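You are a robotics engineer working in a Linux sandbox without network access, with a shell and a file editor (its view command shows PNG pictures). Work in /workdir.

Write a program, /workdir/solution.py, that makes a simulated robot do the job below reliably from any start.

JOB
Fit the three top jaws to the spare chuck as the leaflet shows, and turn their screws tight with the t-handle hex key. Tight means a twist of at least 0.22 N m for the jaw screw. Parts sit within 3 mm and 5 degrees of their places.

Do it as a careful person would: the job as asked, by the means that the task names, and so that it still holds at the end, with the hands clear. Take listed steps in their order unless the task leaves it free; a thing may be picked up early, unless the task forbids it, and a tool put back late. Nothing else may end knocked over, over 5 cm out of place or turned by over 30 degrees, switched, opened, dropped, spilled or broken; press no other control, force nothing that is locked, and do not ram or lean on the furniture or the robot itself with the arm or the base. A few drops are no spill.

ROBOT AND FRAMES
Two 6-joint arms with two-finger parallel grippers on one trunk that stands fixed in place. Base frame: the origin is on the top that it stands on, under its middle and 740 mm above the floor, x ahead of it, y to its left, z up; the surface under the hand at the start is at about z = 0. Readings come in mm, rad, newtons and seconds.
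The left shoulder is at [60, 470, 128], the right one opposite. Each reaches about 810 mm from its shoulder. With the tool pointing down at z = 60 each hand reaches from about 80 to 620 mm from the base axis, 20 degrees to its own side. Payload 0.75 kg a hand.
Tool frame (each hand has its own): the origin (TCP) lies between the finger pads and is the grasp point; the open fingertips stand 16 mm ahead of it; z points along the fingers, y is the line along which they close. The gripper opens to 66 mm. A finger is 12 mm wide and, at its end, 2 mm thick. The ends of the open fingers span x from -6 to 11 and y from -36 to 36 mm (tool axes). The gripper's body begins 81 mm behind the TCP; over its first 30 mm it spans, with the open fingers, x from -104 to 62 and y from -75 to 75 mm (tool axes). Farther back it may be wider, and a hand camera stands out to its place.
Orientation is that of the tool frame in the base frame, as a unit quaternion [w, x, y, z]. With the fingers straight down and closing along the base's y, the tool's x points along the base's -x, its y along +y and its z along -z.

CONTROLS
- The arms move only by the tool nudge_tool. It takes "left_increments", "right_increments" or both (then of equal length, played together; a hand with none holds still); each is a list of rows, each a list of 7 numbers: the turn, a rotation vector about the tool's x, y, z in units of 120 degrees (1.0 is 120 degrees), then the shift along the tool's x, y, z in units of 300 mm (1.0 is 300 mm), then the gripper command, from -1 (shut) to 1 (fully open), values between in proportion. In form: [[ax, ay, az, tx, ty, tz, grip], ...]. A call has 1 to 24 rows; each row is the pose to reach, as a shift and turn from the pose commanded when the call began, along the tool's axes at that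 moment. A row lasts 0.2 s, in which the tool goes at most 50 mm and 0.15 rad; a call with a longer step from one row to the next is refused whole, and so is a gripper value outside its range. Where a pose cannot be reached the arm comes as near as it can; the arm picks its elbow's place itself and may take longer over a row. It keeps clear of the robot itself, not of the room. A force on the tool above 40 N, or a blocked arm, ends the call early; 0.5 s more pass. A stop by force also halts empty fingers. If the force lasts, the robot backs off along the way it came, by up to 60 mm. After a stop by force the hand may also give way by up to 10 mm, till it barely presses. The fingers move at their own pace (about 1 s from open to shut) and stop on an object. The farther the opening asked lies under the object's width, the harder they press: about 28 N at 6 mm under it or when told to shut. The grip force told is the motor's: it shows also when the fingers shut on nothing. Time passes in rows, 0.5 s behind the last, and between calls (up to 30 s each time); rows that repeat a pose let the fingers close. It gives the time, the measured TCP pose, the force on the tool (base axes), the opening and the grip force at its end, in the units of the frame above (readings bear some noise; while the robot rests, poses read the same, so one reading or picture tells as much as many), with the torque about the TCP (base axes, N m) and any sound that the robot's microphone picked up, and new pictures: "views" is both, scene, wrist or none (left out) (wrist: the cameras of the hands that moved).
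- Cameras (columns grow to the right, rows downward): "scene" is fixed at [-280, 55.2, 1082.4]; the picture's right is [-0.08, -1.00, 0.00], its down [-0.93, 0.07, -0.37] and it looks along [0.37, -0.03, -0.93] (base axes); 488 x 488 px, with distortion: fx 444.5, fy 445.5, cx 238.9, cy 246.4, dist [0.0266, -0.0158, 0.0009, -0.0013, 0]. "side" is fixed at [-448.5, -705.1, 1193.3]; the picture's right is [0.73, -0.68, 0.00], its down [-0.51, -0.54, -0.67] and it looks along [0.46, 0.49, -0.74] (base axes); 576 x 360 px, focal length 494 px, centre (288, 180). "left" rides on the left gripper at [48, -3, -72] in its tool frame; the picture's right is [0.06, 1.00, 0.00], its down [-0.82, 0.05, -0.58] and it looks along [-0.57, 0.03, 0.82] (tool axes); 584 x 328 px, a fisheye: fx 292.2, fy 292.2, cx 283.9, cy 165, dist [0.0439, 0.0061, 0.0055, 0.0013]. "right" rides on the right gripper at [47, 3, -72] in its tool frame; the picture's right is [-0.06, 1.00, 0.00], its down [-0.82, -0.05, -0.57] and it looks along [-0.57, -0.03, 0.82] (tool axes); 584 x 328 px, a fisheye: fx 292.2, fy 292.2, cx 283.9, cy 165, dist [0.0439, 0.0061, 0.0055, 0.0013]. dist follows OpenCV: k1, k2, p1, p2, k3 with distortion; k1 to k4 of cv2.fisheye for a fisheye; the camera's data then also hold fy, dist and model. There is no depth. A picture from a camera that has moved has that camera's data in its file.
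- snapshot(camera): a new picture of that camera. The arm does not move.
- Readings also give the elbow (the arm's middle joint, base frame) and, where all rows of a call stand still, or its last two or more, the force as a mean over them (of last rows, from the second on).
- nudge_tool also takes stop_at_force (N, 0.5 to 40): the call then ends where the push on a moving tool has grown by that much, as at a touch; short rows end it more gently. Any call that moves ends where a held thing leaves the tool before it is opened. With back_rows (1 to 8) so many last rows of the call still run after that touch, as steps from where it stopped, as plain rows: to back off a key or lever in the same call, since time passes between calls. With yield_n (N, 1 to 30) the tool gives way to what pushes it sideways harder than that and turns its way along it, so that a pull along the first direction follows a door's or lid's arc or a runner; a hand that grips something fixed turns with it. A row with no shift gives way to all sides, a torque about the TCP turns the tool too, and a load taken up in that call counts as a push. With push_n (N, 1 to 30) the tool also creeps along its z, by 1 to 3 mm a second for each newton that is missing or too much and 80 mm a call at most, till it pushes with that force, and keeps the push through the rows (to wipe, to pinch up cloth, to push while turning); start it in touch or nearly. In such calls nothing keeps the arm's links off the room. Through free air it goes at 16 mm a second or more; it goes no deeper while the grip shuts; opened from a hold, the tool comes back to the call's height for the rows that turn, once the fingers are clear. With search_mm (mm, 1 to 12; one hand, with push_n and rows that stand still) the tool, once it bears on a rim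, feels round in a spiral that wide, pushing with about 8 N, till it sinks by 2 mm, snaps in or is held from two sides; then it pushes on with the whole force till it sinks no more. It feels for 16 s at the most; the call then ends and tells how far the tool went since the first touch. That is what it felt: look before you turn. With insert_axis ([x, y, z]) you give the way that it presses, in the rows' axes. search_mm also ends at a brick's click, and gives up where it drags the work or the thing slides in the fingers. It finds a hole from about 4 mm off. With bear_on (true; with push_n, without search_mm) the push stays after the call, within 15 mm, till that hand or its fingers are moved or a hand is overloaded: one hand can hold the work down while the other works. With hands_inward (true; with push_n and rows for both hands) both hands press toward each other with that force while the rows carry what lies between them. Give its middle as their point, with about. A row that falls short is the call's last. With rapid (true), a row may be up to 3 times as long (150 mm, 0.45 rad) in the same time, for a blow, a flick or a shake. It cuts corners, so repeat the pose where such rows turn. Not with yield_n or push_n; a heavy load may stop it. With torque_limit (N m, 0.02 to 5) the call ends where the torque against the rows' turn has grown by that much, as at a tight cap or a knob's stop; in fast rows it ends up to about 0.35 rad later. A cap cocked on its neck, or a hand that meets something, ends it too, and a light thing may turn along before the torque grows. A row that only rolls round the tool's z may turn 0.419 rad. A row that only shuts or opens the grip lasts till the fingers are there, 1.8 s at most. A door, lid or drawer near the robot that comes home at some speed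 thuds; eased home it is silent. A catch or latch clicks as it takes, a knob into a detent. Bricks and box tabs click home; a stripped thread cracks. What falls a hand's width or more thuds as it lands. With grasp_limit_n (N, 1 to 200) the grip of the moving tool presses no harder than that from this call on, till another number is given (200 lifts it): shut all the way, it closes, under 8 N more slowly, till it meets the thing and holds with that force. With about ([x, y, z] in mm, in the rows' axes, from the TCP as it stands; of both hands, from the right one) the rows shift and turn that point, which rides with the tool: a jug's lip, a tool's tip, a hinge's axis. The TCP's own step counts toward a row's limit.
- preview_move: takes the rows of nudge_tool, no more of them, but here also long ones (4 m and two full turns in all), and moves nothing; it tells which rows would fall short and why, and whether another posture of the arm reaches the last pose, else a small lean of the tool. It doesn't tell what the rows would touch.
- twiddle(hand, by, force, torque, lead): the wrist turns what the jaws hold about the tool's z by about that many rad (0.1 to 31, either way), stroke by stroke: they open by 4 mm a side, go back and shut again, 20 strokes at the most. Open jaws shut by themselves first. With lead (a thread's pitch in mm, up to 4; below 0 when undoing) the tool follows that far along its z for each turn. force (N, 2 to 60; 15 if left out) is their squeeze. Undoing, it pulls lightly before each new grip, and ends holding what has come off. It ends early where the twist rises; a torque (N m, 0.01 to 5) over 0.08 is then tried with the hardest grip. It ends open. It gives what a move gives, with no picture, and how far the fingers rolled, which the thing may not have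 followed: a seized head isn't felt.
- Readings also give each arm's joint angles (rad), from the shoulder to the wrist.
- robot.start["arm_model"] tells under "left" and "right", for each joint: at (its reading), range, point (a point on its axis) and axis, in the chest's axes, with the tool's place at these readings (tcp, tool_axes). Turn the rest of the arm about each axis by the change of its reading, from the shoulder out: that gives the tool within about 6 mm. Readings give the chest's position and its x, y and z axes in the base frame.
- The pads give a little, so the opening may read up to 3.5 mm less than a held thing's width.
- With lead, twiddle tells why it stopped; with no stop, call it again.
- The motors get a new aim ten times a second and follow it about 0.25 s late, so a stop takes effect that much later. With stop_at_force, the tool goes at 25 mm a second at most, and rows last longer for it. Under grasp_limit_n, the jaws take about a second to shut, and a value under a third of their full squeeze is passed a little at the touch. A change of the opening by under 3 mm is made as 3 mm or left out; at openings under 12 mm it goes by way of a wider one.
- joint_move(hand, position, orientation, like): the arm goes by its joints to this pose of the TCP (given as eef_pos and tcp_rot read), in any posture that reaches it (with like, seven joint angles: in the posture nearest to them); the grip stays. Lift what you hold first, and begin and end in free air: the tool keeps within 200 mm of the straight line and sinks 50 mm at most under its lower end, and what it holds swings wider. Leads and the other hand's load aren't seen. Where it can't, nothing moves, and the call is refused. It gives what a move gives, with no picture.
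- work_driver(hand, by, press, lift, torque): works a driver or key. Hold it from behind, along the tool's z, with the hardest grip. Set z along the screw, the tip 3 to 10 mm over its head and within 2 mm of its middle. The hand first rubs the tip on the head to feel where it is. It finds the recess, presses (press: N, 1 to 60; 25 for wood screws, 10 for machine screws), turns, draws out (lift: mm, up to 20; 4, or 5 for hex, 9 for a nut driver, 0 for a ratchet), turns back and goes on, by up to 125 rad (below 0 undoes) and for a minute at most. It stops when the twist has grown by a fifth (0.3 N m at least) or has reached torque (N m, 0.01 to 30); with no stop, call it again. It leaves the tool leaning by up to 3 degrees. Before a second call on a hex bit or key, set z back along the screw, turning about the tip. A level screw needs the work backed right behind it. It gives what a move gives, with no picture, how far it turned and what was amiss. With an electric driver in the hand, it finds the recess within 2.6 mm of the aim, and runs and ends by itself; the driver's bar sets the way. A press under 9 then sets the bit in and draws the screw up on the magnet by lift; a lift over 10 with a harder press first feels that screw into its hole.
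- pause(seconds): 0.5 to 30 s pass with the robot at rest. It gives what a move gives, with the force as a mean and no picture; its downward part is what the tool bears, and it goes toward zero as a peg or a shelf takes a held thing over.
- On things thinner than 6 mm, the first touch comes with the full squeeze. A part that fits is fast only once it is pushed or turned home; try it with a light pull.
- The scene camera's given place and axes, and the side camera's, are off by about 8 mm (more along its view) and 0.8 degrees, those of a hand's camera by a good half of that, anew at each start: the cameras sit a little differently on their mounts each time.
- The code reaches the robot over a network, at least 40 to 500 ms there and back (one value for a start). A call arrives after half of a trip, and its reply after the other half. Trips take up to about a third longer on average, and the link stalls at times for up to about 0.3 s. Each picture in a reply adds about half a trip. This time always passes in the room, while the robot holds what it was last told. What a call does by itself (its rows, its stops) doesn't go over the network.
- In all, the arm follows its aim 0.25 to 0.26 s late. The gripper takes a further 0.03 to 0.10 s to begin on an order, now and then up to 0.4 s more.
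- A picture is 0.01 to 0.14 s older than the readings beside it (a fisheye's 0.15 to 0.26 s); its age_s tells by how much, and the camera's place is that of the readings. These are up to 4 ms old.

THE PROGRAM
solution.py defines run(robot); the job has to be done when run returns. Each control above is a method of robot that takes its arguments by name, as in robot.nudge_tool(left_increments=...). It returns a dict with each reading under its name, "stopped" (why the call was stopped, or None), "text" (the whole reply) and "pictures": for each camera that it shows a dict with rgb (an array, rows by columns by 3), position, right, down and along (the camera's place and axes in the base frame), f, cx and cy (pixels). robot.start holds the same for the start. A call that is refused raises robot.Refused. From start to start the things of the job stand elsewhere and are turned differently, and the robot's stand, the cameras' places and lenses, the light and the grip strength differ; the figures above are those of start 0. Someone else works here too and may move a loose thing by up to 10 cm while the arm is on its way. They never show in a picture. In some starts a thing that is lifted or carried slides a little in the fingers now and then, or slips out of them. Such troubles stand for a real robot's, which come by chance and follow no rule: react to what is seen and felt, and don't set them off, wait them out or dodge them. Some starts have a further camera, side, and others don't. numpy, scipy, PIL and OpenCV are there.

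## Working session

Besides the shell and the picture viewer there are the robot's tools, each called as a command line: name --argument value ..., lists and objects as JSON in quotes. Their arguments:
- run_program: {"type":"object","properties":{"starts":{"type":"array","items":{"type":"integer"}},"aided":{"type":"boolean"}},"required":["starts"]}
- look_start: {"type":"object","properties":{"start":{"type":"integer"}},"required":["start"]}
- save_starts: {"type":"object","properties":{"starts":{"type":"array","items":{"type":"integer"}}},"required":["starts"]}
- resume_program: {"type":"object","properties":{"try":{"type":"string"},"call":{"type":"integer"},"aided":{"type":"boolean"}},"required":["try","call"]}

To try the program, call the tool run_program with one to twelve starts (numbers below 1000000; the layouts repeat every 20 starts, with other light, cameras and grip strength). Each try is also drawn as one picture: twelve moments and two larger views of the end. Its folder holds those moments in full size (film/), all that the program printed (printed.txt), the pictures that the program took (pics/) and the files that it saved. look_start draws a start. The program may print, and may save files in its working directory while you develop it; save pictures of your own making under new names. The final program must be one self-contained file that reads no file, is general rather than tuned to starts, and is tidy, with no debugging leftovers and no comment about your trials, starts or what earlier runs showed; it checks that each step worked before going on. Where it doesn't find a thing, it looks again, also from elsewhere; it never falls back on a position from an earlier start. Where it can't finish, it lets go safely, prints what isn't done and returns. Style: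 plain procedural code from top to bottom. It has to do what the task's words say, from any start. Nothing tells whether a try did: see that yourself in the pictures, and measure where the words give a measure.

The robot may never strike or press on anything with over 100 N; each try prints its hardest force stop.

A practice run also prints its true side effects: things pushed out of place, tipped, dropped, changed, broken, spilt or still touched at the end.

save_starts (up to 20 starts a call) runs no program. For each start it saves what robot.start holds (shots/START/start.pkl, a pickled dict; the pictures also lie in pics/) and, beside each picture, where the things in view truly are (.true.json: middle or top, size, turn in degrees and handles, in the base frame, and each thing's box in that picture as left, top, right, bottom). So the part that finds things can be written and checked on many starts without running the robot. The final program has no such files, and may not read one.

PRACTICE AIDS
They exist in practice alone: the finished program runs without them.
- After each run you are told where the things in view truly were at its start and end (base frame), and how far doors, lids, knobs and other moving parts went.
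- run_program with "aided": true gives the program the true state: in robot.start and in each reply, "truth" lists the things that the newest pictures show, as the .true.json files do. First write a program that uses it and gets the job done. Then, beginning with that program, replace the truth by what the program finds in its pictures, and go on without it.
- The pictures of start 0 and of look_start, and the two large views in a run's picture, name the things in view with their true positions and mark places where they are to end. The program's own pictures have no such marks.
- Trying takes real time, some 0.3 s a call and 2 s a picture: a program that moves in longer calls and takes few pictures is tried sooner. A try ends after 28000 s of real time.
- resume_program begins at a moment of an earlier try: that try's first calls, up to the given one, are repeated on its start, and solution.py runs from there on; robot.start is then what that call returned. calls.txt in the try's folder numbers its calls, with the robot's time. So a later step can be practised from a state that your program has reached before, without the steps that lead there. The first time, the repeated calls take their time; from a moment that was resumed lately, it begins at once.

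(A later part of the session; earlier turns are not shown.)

```bash
cd /workdir && ls && wc -l src/* && cat build.sh && cat src/9_key.py
```

```text
build.sh
dev
pics
runs
shots
solution.py
src
src_025
src_031
src_039
src_046
src_keyrec
start0
v
  172 src/1_geometry.py
  104 src/2_models.py
  177 src/3_vision.py
  190 src/4_arms.py
  282 src/5_survey.py
  323 src/6_handling.py
  201 src/7_fitting.py
  109 src/8_screws.py
  354 src/9_key.py
 1912 total
#!/bin/bash
# usage: build.sh            -> final program (dev lines stripped)
#        build.sh dev/xx.py  -> with hooks and that file
cd /workdir
python3 - "$@" <<'P'
import sys,glob,re,ast
parts=[open(f).read().strip('\n') for f in sorted(glob.glob('src/[1-9]*.py'))]
s='\n\n\n'.join(parts)+'\n'
if len(sys.argv)>1: s+='\n\n'+''.join(open(f).read()+'\n' for f in ['dev/hook.py']+sys.argv[1:])
else:
    s=re.sub(r'(?m)^ *(dp|checkpoint)\(.*\)\n','',s)
    assert not re.search(r'\bdp\(|DEV|checkpoint|traceback',s)
    for i,l in enumerate(s.split('\n')):
        if len(l)>120: print('long',i+1)
ast.parse(s); open('/tmp/sol.py','w').write(s)
P
python3 -m pyflakes /tmp/sol.py 2>&1 | grep -v redefinition | head
cp /tmp/sol.py solution.py


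# ------------------------------------------------------------------ the key
# It is held deep, with the fingertips on its shaft and its handle wedged between the fingers. The handle then
# fills the picture of the hand's own camera, so the free hand watches the tip.

KEY_GRIP = shift(z=53) @ down()
STROKE_START, STROKE = -160, 307
HEAD_LOOSE, HEAD_TIGHT = 32.0, 28.0


def see_key(robot, hand, key, mm):
    """The pose of the standing key, whose tip is known to about so many mm. None if it does not show there."""
    turns = [turn("z", a) for a in range(-8, 9, 4)]
    T, share, _ = locate(look(robot, hand), KEY, key, (2, 2, 8, mm, mm, mm), 25, turns)
    dp("key", round(share, 2), P(T))
    return T if share > 0.5 else None


def take_key(robot, world, hand):
    """Takes the standing key from above and draws it out."""
    key, arm = world["key"][0], ARMS[hand]
    flip = min((turn("z", 0), turn("z", 180)), key=lambda F: abs(joints(hand, key @ F @ KEY_GRIP)[5]))
    for _ in range(3):
        arm["opening"] = 48
        if not travel(robot, world, hand, within_reach(hand, level(key) @ flip @ shift(22, 0, 79) @ KEY_GRIP)):
            break
        for x, z in ((18, 62), (0, 24)):
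            T = see_key(robot, hand, key, 1.3)
            if T is None:
                break
            key = T
            glide(robot, hand, within_reach(hand, key @ flip @ shift(x, 0, z) @ KEY_GRIP), step=6)
        else:
            glide(robot, hand, key @ flip @ KEY_GRIP, step=4)
            settle(robot, hand, key @ flip @ KEY_GRIP, 0.8)
            if grasp(robot, hand, "key", key, 10):
                dp("key held", arm["width"], P(inv(arm["load"])))
                world["key"] = []
                if world["home"] is None:
                    world["home"] = key
                lifted = key @ shift(z=48 if key[2, 3] < 50 else 18)
                glide(robot, hand, within_reach(hand, lifted @ inv(arm["load"])), step=3)
                return
            dp("key not held", arm["width"])
            set_fingers(robot, hand, 48)
    if key[2, 3] > 50:
        raise Failed(f"the {hand} hand could not take the key over")
    world["key"] = []
    raise Lost(hand)


def key_at(hand, slot, height, wrist):
    """The upright tool's pose with the key's tip so high over a screw's axis and the last joint at this angle."""
    tip, tool = hole_of(slot) @ shift(z=height), down() @ shift(*-ARMS[hand]["load"][:3, 3])
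    heading = 0
    for _ in range(2):
        heading += joints(hand, tip @ turn("z", heading) @ tool)[5] - wrist
    return tip @ turn("z", heading) @ tool


def key_room(hand, slot):
    """How well the hand reaches a screw with the key: the bend left in its elbow."""
    return bend(hand, hole_of(slot["pose"]) @ shift(z=38) @ KEY_GRIP)


def bring_key(robot, world, hand, slot):
    """Takes the key over a screw and the free hand beside it. Gives an arc of poses from which that hand can watch."""
    watcher = OTHER[hand]
    rest(robot, world, watcher)
    if not travel(robot, world, hand, within_reach(hand, key_at(hand, slot, 42, STROKE_START + 180))):
        raise Failed("the key could not be brought to a screw")
    ARMS[watcher]["opening"] = 66
    for first, last in ((60, 120), (45, 105), (75, 135), (70, 110), (35, 85), (90, 140), (60, 90)):
        arc = [hole_of(slot) @ turn("z", heading) @ shift(215, 0, 165) @ down(42) @ shift(-47, 0, 72)
               for heading in np.linspace(first, last, 11) * (1 if watcher == "left" else -1)]
        if room(arc, 66, furniture(world)) > 5 and route(robot, world, watcher, arc[0], arc[2::2]):
            travel(robot, world, watcher, arc[0])
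            dp("arc", first, last)
            return arc
    raise Failed("the free hand cannot get a view of the key")


def see_tip(robot, hand, slot):
    """Two directions across the free hand's line of sight, and how far along each the key's tip lies from where it
    is taken to be, as seen from the screw. None if it does not show."""
    view = behind(look(robot, OTHER[hand]), [(finger_shape(ARMS[hand]["width"]), pose(hand))])
    seen, share, _ = locate(behind(view, [(KEY, load(hand))]), JAWED_CHUCK, slot, (1, 1, 2, 6, 6, 4), 20)
    if share > 0.5:
        guess = hole_of(seen) @ inv(hole_of(slot)) @ load(hand)
        T, share, _ = locate(behind(view, [(JAWED_CHUCK, seen)]), KEY_AND_TIP, guess, (2, 6, 2, 9, 5, 5), 20,
                             [shift(z=91) @ turn("y", a) @ shift(z=-91) for a in range(-12, 13, 2)])
    dp("   tip", round(share, 2), P(seen))
    if share > 0.5:
        sight = T[:3, 3] - view["camera"][:3, 3]
        sideways = np.cross(sight, [0, 0, 1])
        across = unit(np.array([sideways, np.cross(sideways, sight)]))
        dp("      miss", across.T @ across @ (T[:3, 3] - guess[:3, 3]))
        return across, across @ (T[:3, 3] - guess[:3, 3])
    return None


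def change_view(robot, watcher, arc):
    """Takes the watching hand to the other end of its arc."""
    follow(robot, watcher, [joints(watcher, T) for T in arc])
    arc.reverse()


def sight_key(robot, hand, slot, arc):
    """Turns the key back to the start of a stroke, and sees it on the way from both ends of the arc.

    Corrects its place in the hand, where it may have swung about its handle. Gives the slot's pose as it counts
    for that hand, or None.
    """
    arm = ARMS[hand]
    terms, misses, trust = [np.diag([0.12, 0.15, 0.08, 0.15, 0.15, 0.25])], [np.zeros(6)], np.diag([1, 0.5])
    for degrees in (180, 90, 0, None):
        if degrees is None:
            change_view(robot, OTHER[hand], arc)
        else:
            roll(robot, hand, STROKE_START + degrees - arm["q"][5])
        found = see_tip(robot, hand, slot)
        if found is None:
            return None
        terms.append(trust @ found[0] @ np.hstack([pose(hand)[:3, :3], -np.eye(3)]))
        misses.append(trust @ found[1])
    x = np.linalg.lstsq(np.vstack(terms), np.concatenate(misses), rcond=None)[0]
    if np.linalg.norm(x[3:]) > 6:
        return None
    tip = arm["load"][:3, 3] + x[:3]
    arm["load"] = shift(*tip) @ turn("y", np.degrees(tip[0] / 91)) @ turn("z", yaw_of(arm["load"])) @ down()
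    dp("sighted", x, "rest", (np.vstack(terms) @ x - np.concatenate(misses))[6:], "load", arm["load"][:3, 3])
    return shift(*x[3:]) @ slot


def tip_over(hand, slot):
    return (inv(hole_of(slot)) @ load(hand))[:3, 3]


def twist(reply, hand):
    return reply[hand + "_wrist_torque"][2]


def stroke(robot, hand, slot, top):
    """Turns the key through one stroke under a light push, on a screw whose head is so high.

    Gives whether the key sank into the head and whether the twist rose.
    """
    sunk = False
    for quarter, step in enumerate((5, 7, 7, 7)):
        centred = pose(hand) if sunk else pose(hand) @ turn("z", STROKE / 4) @ ARMS[hand]["load"]
        off = apply(inv(hole_of(slot)), centred[:3, 3])
        reply = roll(robot, hand, STROKE / 4, step, (*-0.5 * off[:2], 0), torque_limit=0.2, push_n=2)
        tip = tip_over(hand, slot)
        dp("   ", off[:2], tip, reply[hand + "_contact_force"], twist(reply, hand), ARMS[hand]["width"], round(180 - lean_of(pose(hand)), 1))
        sunk = 15 < tip[2] < top - 2.5 and np.hypot(*tip[:2]) < 6
        if not sunk and (quarter > 1 or tip[2] < top - 2.5):
            break
        if reply["stopped"] or twist(reply, hand) > 0.2:
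            return sunk, True
    return sunk, False


def pull_tight(robot, hand):
    """Turns on in small steps to about twice the twist that is asked, then lets off. Gives the twist reached."""
    twists = []
    while len(twists) < 14 and sum(t > 0.46 for t in twists) < 2 and ARMS[hand]["q"][5] < 172:
        twists.append(twist(roll(robot, hand, 2), hand))
    dp("twists", twists, ARMS[hand]["width"])
    for _ in range(12):
        if twist(roll(robot, hand, -1.5), hand) < 0.05:
            break
    return min(sorted(twists)[-2:], default=0)


def tip_height(robot, hand, slot, arc):
    """How high the key's tip stands on the screw's axis, seen from both ends of the arc. Infinite if it is off it."""
    first = see_tip(robot, hand, slot)
    change_view(robot, OTHER[hand], arc)
    second = see_tip(robot, hand, slot)
    if first is None or second is None:
        return np.inf
    miss = np.linalg.lstsq(np.vstack([first[0], second[0]]), np.r_[first[1], second[1]], rcond=None)[0]
    tip = tip_over(hand, slot) + miss
    dp("socket", tip, miss)
    return tip[2] if np.hypot(*tip[:2]) < 4.5 and tip[2] > 17 else np.inf


def reseat_key(robot, world, hand, tip):
    """Takes a new hold of the key, which stands in a screw's head with its tip at this place."""
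    key, tool = tip @ turn("z", yaw_of(load(hand))), tip @ turn("z", yaw_of(pose(hand))) @ KEY_GRIP
    set_fingers(robot, hand, 26)
    renew_aim(robot, hand)
    settle(robot, hand, tool, 0.8)
    if not grasp(robot, hand, "key", key, 10):
        leave_key(robot, world, hand)
        raise Lost(hand)
    dp("reseated", ARMS[hand]["width"], P(inv(ARMS[hand]["load"])))


def draw_key(robot, hand, slot):
    if not ARMS[hand]["sure"]:
        renew_aim(robot, hand)
    glide(robot, hand, shift(z=39 - tip_over(hand, slot)[2]) @ pose(hand), step=3)


def tighten(robot, world, hand, slot):
    """Runs a screw down with the held key and turns it tight. The key stays in its head. Gives the slot's pose."""
    arm, seen = ARMS[hand], slot["pose"]
    arc = bring_key(robot, world, hand, seen)
    for count in range(20):
        found = sight_key(robot, hand, seen, arc)
        if found is None:
            glide(robot, hand, within_reach(hand, key_at(hand, seen, 44 + count % 3 * 4, STROKE_START)))
            continue
        seen, (askew, _, length) = found, np.abs(arm["load"][:3, 3])
        if hand == "right" and askew > 5:
            put_key_back(robot, world)
            take_key(robot, world, hand)
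            arc = bring_key(robot, world, hand, seen)
            continue
        settle(robot, hand, key_at(hand, seen, slot["head"] + 3, STROKE_START), 0.8, arm["load"][:3, 3], 4)
        dp("over", P(inv(hole_of(seen)) @ load(hand)))
        glide(robot, hand, key_at(hand, seen, slot["head"] - 1.5, STROKE_START), step=1.5, free=False)
        dp("down", P(inv(hole_of(seen)) @ load(hand)), slot["head"])
        top = np.clip(tip_over(hand, seen)[2], slot["head"], HEAD_LOOSE)
        sunk, resists = stroke(robot, hand, seen, top)
        slot["head"] = max(HEAD_TIGHT, top - 1.2 * sunk)
        firm = resists and pull_tight(robot, hand) > 0.33
        badly_held = askew > 3 or length < 43
        height = tip_height(robot, hand, seen, arc) if firm or (sunk and badly_held) else np.inf
        if badly_held and height < HEAD_TIGHT - 2.5:
            reseat_key(robot, world, hand, hole_of(seen) @ shift(z=height))
        if firm and height < HEAD_TIGHT:
            slot.update(tight=True, head=HEAD_TIGHT)
            return seen
        draw_key(robot, hand, seen)
    raise Failed("a screw did not get tight")


def leave_key(robot, world, hand):
    """Lets go of the key where it stands, sees that it stays there and takes the hand away."""
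    key = level(load(hand))
    set_fingers(robot, hand, 30)
    set_fingers(robot, hand, 56)
    glide(robot, hand, within_reach(hand, shift(z=78) @ pose(hand)), step=5)
    glide(robot, hand, within_reach(hand, pose(hand) @ shift(20)))
    if see_key(robot, hand, key, 3) is None:
        raise Lost(hand)
    world["key"] = [key]
    rest(robot, world, hand)


def put_key_back(robot, world):
    hand, arm, home = "right", ARMS["right"], world["home"]
    nearest = min(world["slots"], key=lambda slot: apart(hole_of(slot["pose"]), pose(hand)))["pose"]
    arc = bring_key(robot, world, hand, nearest)
    for _ in range(2):
        seen = sight_key(robot, hand, nearest, arc)
        nearest = nearest if seen is None else seen
    rest(robot, world, "left")
    for place in (level(home), level(home) @ turn("z", 180)):
        if (travel(robot, world, hand, place @ shift(z=50) @ inv(arm["load"]))
                and lower_into(robot, hand, place @ shift(z=23), 19, 4, 0)):
            glide(robot, hand, place @ shift(z=1) @ inv(arm["load"]), step=3, free=False)
            dp("home", P(inv(place) @ load(hand)))
            leave_key(robot, world, hand)
            return
    raise Failed("the key could not be put back")


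def work_key(robot, world):
    """The right hand fetches the key and tightens what it reaches. For the rest it stands the key in a screw's head."""
    loose = [slot for slot in world["slots"] if not slot["tight"]]
    near = [slot for slot in loose if key_room("right", slot) > 40]
    far = [slot for slot in loose if key_room("right", slot) <= 40]
    both = max(world["slots"], key=lambda slot: min(key_room("left", slot), key_room("right", slot)))
    turns = [("right", near)]
    if far:
        turns = [(hand, [slot for slot in slots if slot is not both] + [both])
                 for hand, slots in (("right", near), ("left", far))]
    for hand, slots in turns:
        take_key(robot, world, hand)
        for slot in slots:
            seen = tighten(robot, world, hand, slot)
            checkpoint(f"tight{DEV['n']}", world)
            if far and slot is both:
                rest(robot, world, OTHER[hand])
                leave_key(robot, world, hand)
            else:
                draw_key(robot, hand, seen)
    if far:
        take_key(robot, world, "right")
    put_key_back(robot, world)


def tighten_all(robot, world):
    """Does the work with the key. If the key is lost, it is looked for and the work is taken up again."""
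    for _ in range(3):
        try:
            survey(robot, world, "right", {"key": 1})
            if world["key"]:
                work_key(robot, world)
                return
        except Lost as loss:
            dp("SLIPPED", P(pose(loss.args[0])))
            world["lost"].append(pose(loss.args[0])[:2, 3])
            rest(robot, world, "left")
    raise Failed("the key stands nowhere that it can be taken from")


# ------------------------------------------------------------------ the job

def let_go(robot, world):
    """Sets down whatever is still held and takes both hands clear."""
    for hand, arm in ARMS.items():
        try:
            if arm["held"] == "key":
                put_key_back(robot, world)
            elif arm["held"]:
                put_down(robot, world, hand)
            rest(robot, world, hand)
        except (Failed, Lost, robot.Refused) as trouble:
            print(f"The {hand} hand could not be cleared: {trouble}")


def run(robot):
    world = {"leaflet": find_leaflet(robot.start["pictures"]["scene"]), "slots": [], "stands": [], "lost": [],
             "home": None, "nut": [], "jaw": [], "screw": [], "key": []}
    start_arms(robot)
    try:
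        clear_leaflet(robot)
        for hand in ARMS:
            calibrate_mount(robot, hand)
        world["chuck"] = calibrate_arms(robot)
        dp("chuck", P(world["chuck"]), ARMS["left"]["offset"], ARMS["right"]["offset"])
        for T in sorted([world["chuck"] @ turn("z", a) for a in (0, 120, 240)], key=lambda T: T[0, 0] + 0.3 * T[1, 0]):
            world["slots"].append({"pose": T, "nut": False, "jaw": False, "screw": False, "tight": False,
                                   "head": HEAD_LOOSE})
        checkpoint("cal", world)
        for kind in STEPS:
            for slot in world["slots"]:
                fit_part(robot, world, slot, kind)
                checkpoint(f"{kind}{sum(s[kind] for s in world['slots']) - 1}", world)
        tighten_all(robot, world)
        print("All three jaws are fitted and tight, and the key is back in its holder.")
    except (Failed, robot.Refused) as trouble:
        print(f"Stopped: {trouble}.")
        dp(traceback.format_exc())
        for step, words in (("nut", "T-nuts not in their slots"), ("jaw", "jaws not set"),
                            ("screw", "screws not put in"), ("tight", "screws not tight")):
            print(f"{words}: {3 - sum(slot[step] for slot in world['slots'])}")
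        if world["slots"]:
            let_go(robot, world)
```

```bash
cd /workdir && cat src/5_survey.py && cat src/4_arms.py
```

```text
# ------------------------------------------------------------------ finding things

REST = {"left": shift(200, 300, 230) @ turn("z", 120) @ down(),
        "right": shift(200, -330, 230) @ turn("z", -120) @ down()}
ON_TABLE = (0.6, 0.6, 180, 40, 40, 3)
STANDS = {"screw": box(-18, 18, -24, 24, 0, RACK_HEIGHT - 4), "key": box(-20, 20, -20, 20, 0, 34)}
CORES = {"nut": [(x, y, z) for x in (-12, -8, 8, 12) for y in (-3, 3) for z in (3, 9, 15)],
         "jaw": [(x, y, z) for x in (-20, -8, 4, 26) for y in (-10, 0, 10) for z in (6, 22)],
         "screw": [(0, 0, z) for z in range(3, 29, 2)], "key": [(x, 0, 91) for x in range(-35, 36, 5)]}


def hover(x, y, z, heading, tilt=0):
    return shift(x, y, z) @ turn("z", heading) @ down(tilt)


def clear_leaflet(robot):
    """Takes both hands up and back from where they start, then to their own sides."""
    for hand, side in (("right", -1), ("left", 1)):
        T = pose(hand)
        glide(robot, hand, shift(-20, 30 * side, max(0, 290 - T[2, 3])) @ T, step=20)
        glide(robot, hand, shift(min(0, 220 - pose(hand)[0, 3]), 40 * side, 0) @ pose(hand), step=30)
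        swing(robot, hand, REST[hand])
        renew_aim(robot, hand)


def calibrate_mount(robot, hand):
    """Finds how the camera sits on the hand from the outline of the fingers."""
    for attempt in range(4):
        views = []
        for opening in (26, 66):
            set_fingers(robot, hand, opening)
            views.append(look(robot, hand))
        view = views[-1]
        axes = Rotation.from_matrix(np.column_stack([view["right"], view["down"], view["along"]])).as_matrix()
        told = inv(frame(axes, view["position"])) @ forward(hand, view["q"])
        outlines = [shape([], [finger_shape(v["width"])["edges"]]) for v in views]
        T = slide(view, outlines[-1], [told @ shift(z=z) for z in range(-12, 13, 3)], 32)[0]
        shares = []
        for k in (1, 0, 1, 0):
            T, share, _ = fit(views[k], outlines[k], T, told, (0.3, 0.3, 0.3, 6, 6, 6))
            shares.append(share)
        if min(shares[2:]) > 0.8:
            ARMS[hand]["mount"] = inv(T)
            return
        swing(robot, hand, REST[hand] @ shift(-15 * attempt, 0, 20) @ turn("z", 25 * (attempt + 1)))
    raise Failed(f"the {hand} camera does not show its fingers")


def search_chuck(view):
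    for centre in find_rings(view, CHUCK_HEIGHT - 8, 81, 3, cell=4):
        T, share, H = locate(view, CHUCK, shift(*centre[:2], CHUCK_HEIGHT), (5, 5, 180, 50, 50, 15), 20,
                             [turn("z", a) @ shift(z=z) for a in range(-60, 60, 5) for z in (-8, 8)])
        T, share, H = locate(view, CHUCK, T, (5, 5, 10, 20, 20, 15))
        if share > 0.6:
            return T, H
    return None


def calibrate_arms(robot):
    """Looks at the chuck from several sides with each hand. Gives its pose and sets the joints' offsets."""
    sightings = []
    for hand, side in (("left", 1), ("right", -1)):
        for x, y in ((170, 40), (170, 140), (220, 40), (120, 100), (170, -20)):
            swing(robot, hand, hover(x, y * side, 225, 180 - 25 * side, -5))
            view = look(robot, hand)
            found = search_chuck(view)
            if found:
                break
        else:
            raise Failed("the chuck was not found")
        chuck = found[0]
        sightings.append((hand, view["q"], inv(view["tool"]) @ chuck, found[1]))
        for heading, tilt, back in ((90, 0, 0), (90, 30, -30), (10, 10, 0)):
            T = shift(*chuck[:2, 3], 175) @ turn("z", heading * side) @ shift(-back) @ down(tilt)
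            while not reachable(hand, T):
                T = shift(y=10 * side) @ T
            swing(robot, hand, T)
            view = look(robot, hand)
            T, share, H = locate(view, CHUCK, chuck, (3, 3, 5, 20, 20, 15), 40,
                                 [turn("z", a) @ shift(z=z) for a in (-3, 0, 3) for z in (-6, 0, 6)])
            if share > 0.6:
                sightings.append((hand, view["q"], inv(view["tool"]) @ T, H))
        swing(robot, hand, shift(z=50) @ pose(hand))
        swing(robot, hand, REST[hand])

    def unpack(x):
        return shift(x[0], x[1], CHUCK_HEIGHT) @ turn("z", x[2]), {"left": x[3:9], "right": x[9:]}

    def misfit(x):
        chuck, offsets = unpack(x)
        out = [x[3:] / np.tile([1.0, 0.7, 0.8, 2.0, 2.0, 1.5], 2)]
        for hand, q, seen, H in sightings:
            T = forward(hand, q + offsets[hand]) @ seen
            T = T @ turn("z", 120 * np.round((x[2] - yaw_of(T)) / 120))
            noise = np.linalg.inv(H) + np.diag([0.003] * 3 + [0.6] * 3) ** 2
            out.append(np.linalg.solve(np.linalg.cholesky(noise), log(inv(T) @ chuck)))
        return np.concatenate(out)

    chuck, offsets = unpack(least_squares(misfit, np.r_[chuck[:2, 3], yaw_of(chuck), np.zeros(12)], loss="soft_l1").x)
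    for hand, offset in offsets.items():
        ARMS[hand]["offset"] = offset
    return chuck


def find_leaflet(picture):
    """The leaflet's pose in the scene picture: where its front is much whiter than what lies round it."""
    white = cv2.GaussianBlur(picture["rgb"].min(2).astype(np.float32), (0, 0), 1.5)
    camera = inv(frame(np.column_stack([picture["right"], picture["down"], picture["along"]]), picture["position"]))
    places = np.array([(x, y, 0) for x in range(300, 580, 4) for y in range(-220, 221, 5)])
    found = []
    for yaw in range(-30, 31, 2):
        shades = []
        for out in (-8, 8):
            corners = [(-96.5 + 0.364 * z, side * (210 + out), z)
                       for side, z in ((-1, 250), (-1, -out), (1, -out), (1, 250))]
            border = np.vstack([line(a, b, 16)[:, :3] for a, b in zip(corners, corners[1:])])
            P = apply(camera, places[:, None] + apply(turn("z", yaw), border))
            shades.append(sample(white, P[..., :2] / P[..., 2:] * picture["f"] + [picture["cx"], picture["cy"]]))
        score = np.clip(shades[0] - shades[1], -40, 40).mean(1)
        found.append((score.max(), shift(*places[score.argmax()]) @ turn("z", yaw)))
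    return max(found, key=lambda item: item[0])[1]


def is_brass(view, T):
    rgb = colours(view, T, [(x, y, z) for x in (-12, -8, 8, 12) for y in (-3, 3) for z in (3, 10, 17)])
    return np.percentile(rgb[:, 2] / rgb[:, 1], 35) < 0.82 and np.median(rgb[:, 1]) > 35


def search_parts(view, kind, chuck):
    """The nuts or jaws that stand on the table in this view, found by their holes. The clearest come first."""
    model, hole, radius, turns = {"nut": (NUT, (0, 0, 18.3), 4.7, 180), "jaw": (JAW, (15.1, 0, 27.8), 9.2, 360)}[kind]
    found = []
    for centre in find_rings(view, hole[2], radius, 12):
        if np.abs(centre[:2] - chuck[:2, 3]).max() < 90 or np.linalg.norm(centre - view["camera"][:3, 3]) > 330:
            continue
        T, share, _ = locate(view, model, shift(*centre[:2]), ON_TABLE, 3,
                             [turn("z", a) @ shift(-hole[0]) for a in range(0, turns, 10)])
        shown = in_sight(view, apply(inv(view["camera"]) @ T, model["edges"][:, :3])).mean()
        if share > 0.62 and shown > 0.6 and (kind == "jaw" or is_brass(view, T)):
            found.append((share, level(T)))
    parts = []
    for _, T in sorted(found, key=lambda item: -item[0]):
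        if all(apart(T, other) > 18 for other in parts):
            parts.append(T)
    return parts


def search_screws(view, chuck):
    """The screws that stand in the rack, found by their heads."""
    screws = []
    for centre in find_rings(view, 36, 8, 8):
        if np.abs(centre[:2] - chuck[:2, 3]).max() < 90 or np.linalg.norm(centre - view["camera"][:3, 3]) > 300:
            continue
        T, share, _ = locate(view, SCREW_HEAD, shift(*centre - [0, 0, 30]), ON_TABLE, 12)
        if share > 0.68 and all(apart(T, other) > 14 for other in screws):
            screws.append(shift(*T[:3, 3]))
    return screws


def search_key(view):
    """The key that stands in its holder, found by its red handle: a list of one pose or none."""
    rgb = view["smooth"]
    red = (rgb[..., 0] > 1.9 * rgb[..., 1:].max(2)) & (rgb[..., 0] > 45)
    count, labels, stats, _ = cv2.connectedComponentsWithStats(red.astype(np.uint8))
    for label in 1 + np.argsort(-stats[1:, cv2.CC_STAT_AREA])[:3]:
        pixels = np.argwhere(labels == label)[:, ::-1]
        eye, sight = view["camera"][:3, 3], rays(view, pixels) @ view["camera"][:3, :3].T
        if len(pixels) < 150 or sight[:, 2].max() > -0.3:
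            continue
        points = eye + sight * (100 - eye[2]) / sight[:, 2:]
        along = np.linalg.eigh(np.cov(points.T))[1][:, -1]
        guess = shift(*points.mean(0)[:2], 6) @ turn("z", np.degrees(np.arctan2(along[1], along[0])))
        T, share, _ = locate(view, KEY, guess, (0.6, 0.6, 10, 20, 20, 3), 40, [turn("z", a) for a in (-6, 0, 6)])
        if share > 0.6 and in_sight(view, apply(inv(view["camera"]) @ T, CORES["key"])).all():
            return [level(T)]
    return []


def coloured_like(rgb, kind):
    """Which pixels have a colour that this kind of thing may have, as against the wooden table's."""
    r, g, b = np.moveaxis(rgb + 1, 2, 0)
    wood = (r > 1.15 * g) & (g > 1.15 * b) & (r > 50)
    table = np.median(rgb[wood], axis=0) if wood.any() else np.array([170, 125, 85])
    redness, blueness, light = r / g * table[1] / table[0], b / g * table[1] / table[2], g / table[1]
    return {"nut": ((redness < 0.94) | (light < 0.55)) & (blueness < 1.08),
            "jaw": (blueness > 1.2) & (redness > 0.6) & (light > 0.55),
            "screw": light < 0.55}[kind]


def floors_under(world, point, kind):
    """The heights of what a thing may lie on at this place."""
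    off = point[:2] - world["chuck"][:2, 3]
    if np.linalg.norm(off) < 80:
        return [FACE_HEIGHT]
    if np.abs(off).max() < 95:
        return [PLATE_HEIGHT]
    return [0, RACK_HEIGHT] if kind == "screw" and gap(np.array([[*point[:2], 5]]), world["stands"]) < 0 else [0]


def search_fallen(view, world, kind):
    """The clearest thing of this kind that is not known yet and lies any way up: a list of one pose or none."""
    model, eye, found = MODELS[kind], view["camera"][:3, 3], []
    size = {"nut": 8, "jaw": 16, "screw": 7}[kind]
    mask = coloured_like(view["smooth"], kind).astype(np.float32)
    blobs = cv2.GaussianBlur(mask, (0, 0), 0.8 * size) - cv2.GaussianBlur(mask, (0, 0), 2.4 * size)
    peaks = np.argwhere((blobs == cv2.dilate(blobs, np.ones((3 * size, 3 * size)))) & (blobs > 0.15))
    known = parts_around(world) + ROBOT[:2]
    for v, u in sorted(peaks, key=lambda p: -blobs[p[0], p[1]])[:12]:
        ray = view["camera"][:3, :3] @ rays(view, [(u, v)])[0]
        for floor in (0, PLATE_HEIGHT, RACK_HEIGHT, FACE_HEIGHT):
            point = eye + ray * (floor + size - eye[2]) / min(ray[2], -0.01)
            if (floor not in floors_under(world, point, kind) or np.linalg.norm(point - eye) > 330
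                    or not in_sight(view, apply(inv(view["camera"]), [point]))[0]
                    or hidden(point[None], eye, known, 3)[0]):
                continue
            for rest in RESTS[kind]:
                T, share, _ = locate(view, placed(model, rest), shift(*point[:2], floor), ON_TABLE, 2 * size,
                                     [turn("z", a) for a in range(0, 360, 10)])
                inside = apply(inv(view["camera"]) @ T @ rest, CORES[kind])
                if (abs(T[2, 3] - floor) < 4 and in_sight(view, inside).mean() > 0.75
                        and sample(mask, project(view, inside)).mean() > 0.55):
                    found.append((share - 0.06 * (floor == FACE_HEIGHT), level(T) @ rest))
                    dp("   fallen?", kind, round(share, 2), P(level(T) @ rest))
    return [T for share, T in sorted(found, key=lambda item: -item[0])[:1] if share > 0.64]


def see_loose(view, kind, T, pixels):
    """Measures anew where a loose part lies. Gives its pose, or None if it is not there."""
    base, is_round = shift(*T[:3, 3]), kind == "screw" and abs(T[2, 2]) > 0.9
    model = placed(SCREW_HEAD if is_round else MODELS[kind], inv(base) @ T)
    found, share, _ = locate(view, model, base, ON_TABLE, pixels, [turn("z", a) for a in (-8, 0, 8)])
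    if share < 0.5 or apart(found, base) > 14:
        return None
    return (shift(*found[:3, 3]) if is_round else level(found)) @ inv(base) @ T


def note_parts(view, world):
    """Brings the lists of loose things up to date with what stands upright in this view."""
    if view["hand"] == "left":
        found = {kind: search_parts(view, kind, world["chuck"]) for kind in ("nut", "jaw")}
    else:
        found = {"screw": search_screws(view, world["chuck"]), "key": world["key"] or search_key(view)}
    for kind, seen in found.items():
        if kind in STANDS:
            world["stands"] += [STANDS[kind] @ inv(shift(*T[:2, 3])) for T in seen
                                if gap(np.array([[*T[:2, 3], 10]]), world["stands"]) > -8]
        world[kind] = seen + [T for T in world[kind] if all(apart(T, other) > 14 for other in seen)]


def lookouts(world, hand):
    """Places (x, y, heading) to look from: first round where a thing was lost, then all over the hand's side."""
    y0, side = world["chuck"][1, 3], np.sign(SHOULDER[hand][1])
    near = [(x + dx, y + side * dy, side * heading) for x, y in world["lost"][-1:] for dx, dy, heading in (
        (0, 0, 90), (20, 0, 170), (40, 0, 10), (40, -60, 90), (40, 60, 90), (110, 0, 10))]
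    if hand == "left":
        return near + [(150, 280, 10), (170, 240, 170), (150, 330, 90), (90, 210, 110), (220, 350, 80), (150, 180, 10),
                       (220, 170, 80), (160, 370, 170), (220, 440, 80), (170, 380, 10), (170, 140, 170), (80, 290, 110),
                       (110, 120, 60), (170, y0 + 40, 120), (170, y0 - 40, 120), (20, 200, 120)]
    return near + [(x, y0 + y, heading) for x, y, heading in (
        (60, -240, 190), (150, -240, 190), (110, -270, 270), (150, -330, 190), (150, -170, 200), (220, -250, 270),
        (70, -140, 270), (230, -140, 270), (170, -40, 240), (170, 40, 240), (10, -240, 240), (230, -350, 270))]


def survey(robot, world, hand, wanted):
    """Looks over the table till as many things of each kind are known as wanted."""
    def missing():
        return [kind for kind, count in wanted.items() if len(world[kind]) < count]

    ARMS[hand]["opening"] = 66
    for x, y, heading in lookouts(world, hand):
        if not missing():
            break
        T = hover(x, y, 155 if hand == "left" else 175, heading, -5)
        if room([T], 66, [leaflet_solid(world)] + parts_around(world)) > 5 and travel(robot, world, hand, T):
            view = look(robot, hand)
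            note_parts(view, world)
            for kind in missing():
                if world["lost"] and kind in RESTS:
                    world[kind] += search_fallen(view, world, kind)
    world["lost"] = [REST[hand][:2, 3]] if missing() else []


# ------------------------------------------------------------------ arms
# The joints sag and stick, so each is commanded beyond its goal by a lead. Their readings are off by
# constant offsets, which are found from pictures of the chuck.

SHOULDER = {"left": np.array([60.0, 470, 128]), "right": np.array([60.0, -470, 128])}
OTHER = {"left": "right", "right": "left"}
UPPER_ARM, FOREARM, HAND = np.hypot(300, 59.55), 300.0, 199.8
CRANK = np.degrees(np.arctan2(59.55, 300))
JOINT_LOW = np.array([-170, -100, CRANK + 12, -170, 15, -170])
JOINT_HIGH = np.array([170, 67, 172, 170, 122, 170])
ARMS = {}


def forward(hand, q):
    """The tool's pose at these joint angles (degrees)."""
    return (shift(*SHOULDER[hand]) @ turn("z", q[0]) @ turn("y", q[1]) @ shift(59.55, 0, 300) @ turn("y", q[2])
            @ shift(z=FOREARM) @ turn("z", q[3]) @ turn("y", q[4]) @ turn("z", q[5]) @ shift(z=HAND))


def joints(hand, T):
    w = T[:3, 3] - T[:3, 2] * HAND - SHOULDER[hand]
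    bend = np.arccos(np.clip((w @ w - UPPER_ARM ** 2 - FOREARM ** 2) / (2 * UPPER_ARM * FOREARM), -1, 1))
    pitch = (np.arctan2(np.hypot(w[0], w[1]), w[2])
             - np.arctan2(FOREARM * np.sin(bend), UPPER_ARM + FOREARM * np.cos(bend)))
    q = np.degrees([np.arctan2(w[1], w[0]), pitch, bend]) + [0, -CRANK, CRANK]
    M = (turn("z", q[0]) @ turn("y", q[1] + q[2])).T @ T
    wrist = [np.arctan2(M[1, 2], M[0, 2]), np.arccos(np.clip(M[2, 2], -1, 1)), np.arctan2(M[2, 1], -M[2, 0])]
    return np.r_[q, np.degrees(wrist)]


def reachable(hand, T):
    q = joints(hand, T) - ARMS[hand]["offset"]
    return bool((q > JOINT_LOW).all() and (q < JOINT_HIGH).all())


def bend(hand, T):
    """How far the elbow is bent in this pose."""
    return joints(hand, T)[2] - CRANK


def within_reach(hand, T):
    """The pose, leaned toward the shoulder if the arm would have to be straight for it."""
    axis = unit(np.cross(T[:3, 3] - SHOULDER[hand], [0, 0, 1]))
    for degrees in range(20):
        leaned = frame(Rotation.from_rotvec(axis * np.radians(degrees)).as_matrix() @ T[:3, :3], T[:3, 3])
        if bend(hand, leaned) > 22:
            return leaned
    return T


def pose(hand):
    """Where the tool truly is."""
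    return forward(hand, ARMS[hand]["q"] + ARMS[hand]["offset"])


def note(reply):
    for hand, arm in ARMS.items():
        w, *xyz = reply[hand + "_tcp_rot"]
        arm["q"] = joints(hand, frame(Rotation.from_quat([*xyz, w]).as_matrix(), reply[hand + "_eef_pos"]))
        arm["width"] = reply[hand + "_width"]
    return reply


def start_arms(robot):
    for hand in SHOULDER:
        ARMS[hand] = {"offset": np.zeros(6), "bias": np.zeros(6), "side": np.zeros(6), "opening": 66.0,
                      "mount": None, "held": None, "load": None, "sure": False}
    note(robot.start)
    for hand, arm in ARMS.items():
        arm["aim"] = forward(hand, arm["q"])


def lead(q, side):
    """How far a command has to lie from the joints' angles to move each to the given side (-1 to 1)."""
    upper, fore, roll, bend = np.radians([q[1] + CRANK, q[1] + q[2], q[3], q[4]])
    out = UPPER_ARM * np.sin(upper) + FOREARM * np.sin(fore)
    sag = np.array([0, 0.0034 * (72 - out), -0.33, 0.4 * np.sin(fore) * np.sin(bend) * np.sin(roll),
                    -0.3 * (np.cos(fore) * np.sin(bend) + np.sin(fore) * np.cos(bend) * np.cos(roll)), 0])
    return sag + side * np.array([0.13, 0.38 + 0.0014 * out, 0.32, 0.14, 0.19, 0.15])


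def rows(hand, poses):
    """The poses as rows. Their turns run on from row to row, also beyond half a circle."""
    out, spin = [], np.zeros(3)
    for T in poses:
        v = log(inv(ARMS[hand]["aim"]) @ T)
        spin = min(v[:3], v[:3] - 2 * np.pi * unit(v[:3]), key=lambda r: np.linalg.norm(r - spin))
        out.append([float(x) for x in (*spin / np.radians(120), *v[3:] / 300, ARMS[hand]["opening"] / 33 - 1)])
    return out


def send(robot, hand, aims, **options):
    """Plays commanded poses, with rows put in between where a step is long."""
    arm, steps = ARMS[hand], [ARMS[hand]["aim"]]
    for T in aims:
        last = steps[-1]
        v = log(inv(last) @ T)
        count = int(max(np.linalg.norm(v[:3]) / 0.14, np.linalg.norm(v[3:]) / 45)) + 1
        steps += [last @ exp(v * (k + 1) / count) for k in range(count)]
    for k in range(1, len(steps), 24):
        part = steps[k:k + 24]
        reply = note(robot.nudge_tool(**{hand + "_increments": rows(hand, part)}, **options))
        arm["aim"] = part[-1]
        if reply["stopped"] or "push_n" in options or "out of reach" in reply["text"]:
            arm.update(aim=forward(hand, arm["q"]), sure=False)
            break
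    if arm["held"] and arm["width"] < 4:
        arm["held"] = None
        raise Lost(hand)
    return reply


def renew_aim(robot, hand):
    """Rows count from the commanded pose, which is known only roughly after a stop or a push. This sets it anew."""
    arm = ARMS[hand]
    aim = forward(hand, arm["q"] + lead(arm["q"], 0))
    x, y, z, w = Rotation.from_matrix(aim[:3, :3]).as_quat()
    try:
        note(robot.joint_move(hand=hand, position=aim[:3, 3].tolist(), orientation=[float(v) for v in (w, x, y, z)]))
    except robot.Refused:
        return
    arm.update(aim=aim, sure=True, bias=np.zeros(6), side=np.zeros(6))


def follow(robot, hand, path, free=True, **options):
    """Leads the arm through true joint angles. In free air it learns from how far it ends off."""
    arm, aims = ARMS[hand], []
    last = arm["q"]
    for q in np.array(path) - arm["offset"]:
        arm["side"] = np.clip(arm["side"] + np.clip((q - last) / 0.08, -2, 2), -1, 1)
        if not aims:
            aims.append(forward(hand, last + arm["bias"] + lead(last, arm["side"])))
        aims.append(forward(hand, q + arm["bias"] + lead(q, arm["side"])))
        last = q
    reply = send(robot, hand, aims, **options)
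    if free and not reply["stopped"] and "out of reach" not in reply["text"]:
        arm["bias"] += 0.35 * np.clip(last - arm["q"], -2, 2)
    return reply


def swing(robot, hand, T):
    """A long move through free air, straight in the joints."""
    a, b = joints(hand, pose(hand)), joints(hand, T)
    count = int(np.max(np.abs(b - a) / [4, 4, 4, 6, 6, 7])) + 2
    return follow(robot, hand, [a + (b - a) * s for s in np.r_[np.arange(1, count) / (count - 0.5), 1]])


def glide(robot, hand, T, step=8.0, **options):
    """A straight move of so many mm a row."""
    start = pose(hand)
    v = log(inv(start) @ T)
    count = int(max(np.linalg.norm(v[3:]), np.linalg.norm(v[:3]) * 200) / step) + 1
    return follow(robot, hand, [joints(hand, start @ exp(v * (k + 1) / count)) for k in range(count)], **options)


def settle(robot, hand, T, tolerance=1.0, point=(0, 0, 14), tries=6):
    """Glides again and again till a point of the tool is near enough to where the pose T puts it."""
    for _ in range(tries):
        miss = apply(pose(hand), point) - apply(T, point)
        if np.linalg.norm(miss) < tolerance and np.linalg.norm(log(inv(pose(hand)) @ T)[:3]) < 0.02:
            return True
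        glide(robot, hand, T)
    return np.linalg.norm(apply(pose(hand), point) - apply(T, point)) < tolerance


def roll(robot, hand, degrees, step=8, drift=(0, 0, 0), **options):
    """Turns the tool about its z by so many degrees a row, while it drifts along the base's axes."""
    start, count = ARMS[hand]["aim"], int(abs(degrees) / step) + 1
    return send(robot, hand, [shift(*np.multiply(drift, s)) @ start @ turn("z", degrees * s)
                              for s in np.arange(1, count + 1) / count], **options)


def set_fingers(robot, hand, opening):
    ARMS[hand].update(opening=float(opening), held=None)
    send(robot, hand, [ARMS[hand]["aim"]] * 2)
    return ARMS[hand]["width"]


def look(robot, hand):
    arm = ARMS[hand]
    note(robot.pause(seconds=0.5))
    view = dict(robot.snapshot(camera=hand)["pictures"][hand], hand=hand, q=arm["q"], width=arm["width"], blocked=[])
    view["smooth"] = cv2.GaussianBlur(view["rgb"].astype(np.float32), (0, 0), 0.6)
    if arm["mount"] is not None:
        view["tool"] = pose(hand)
        view["camera"] = view["tool"] @ arm["mount"]
        view["blocked"] = placed(finger_shape(arm["width"]), inv(arm["mount"]))["solids"]
    return view
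```

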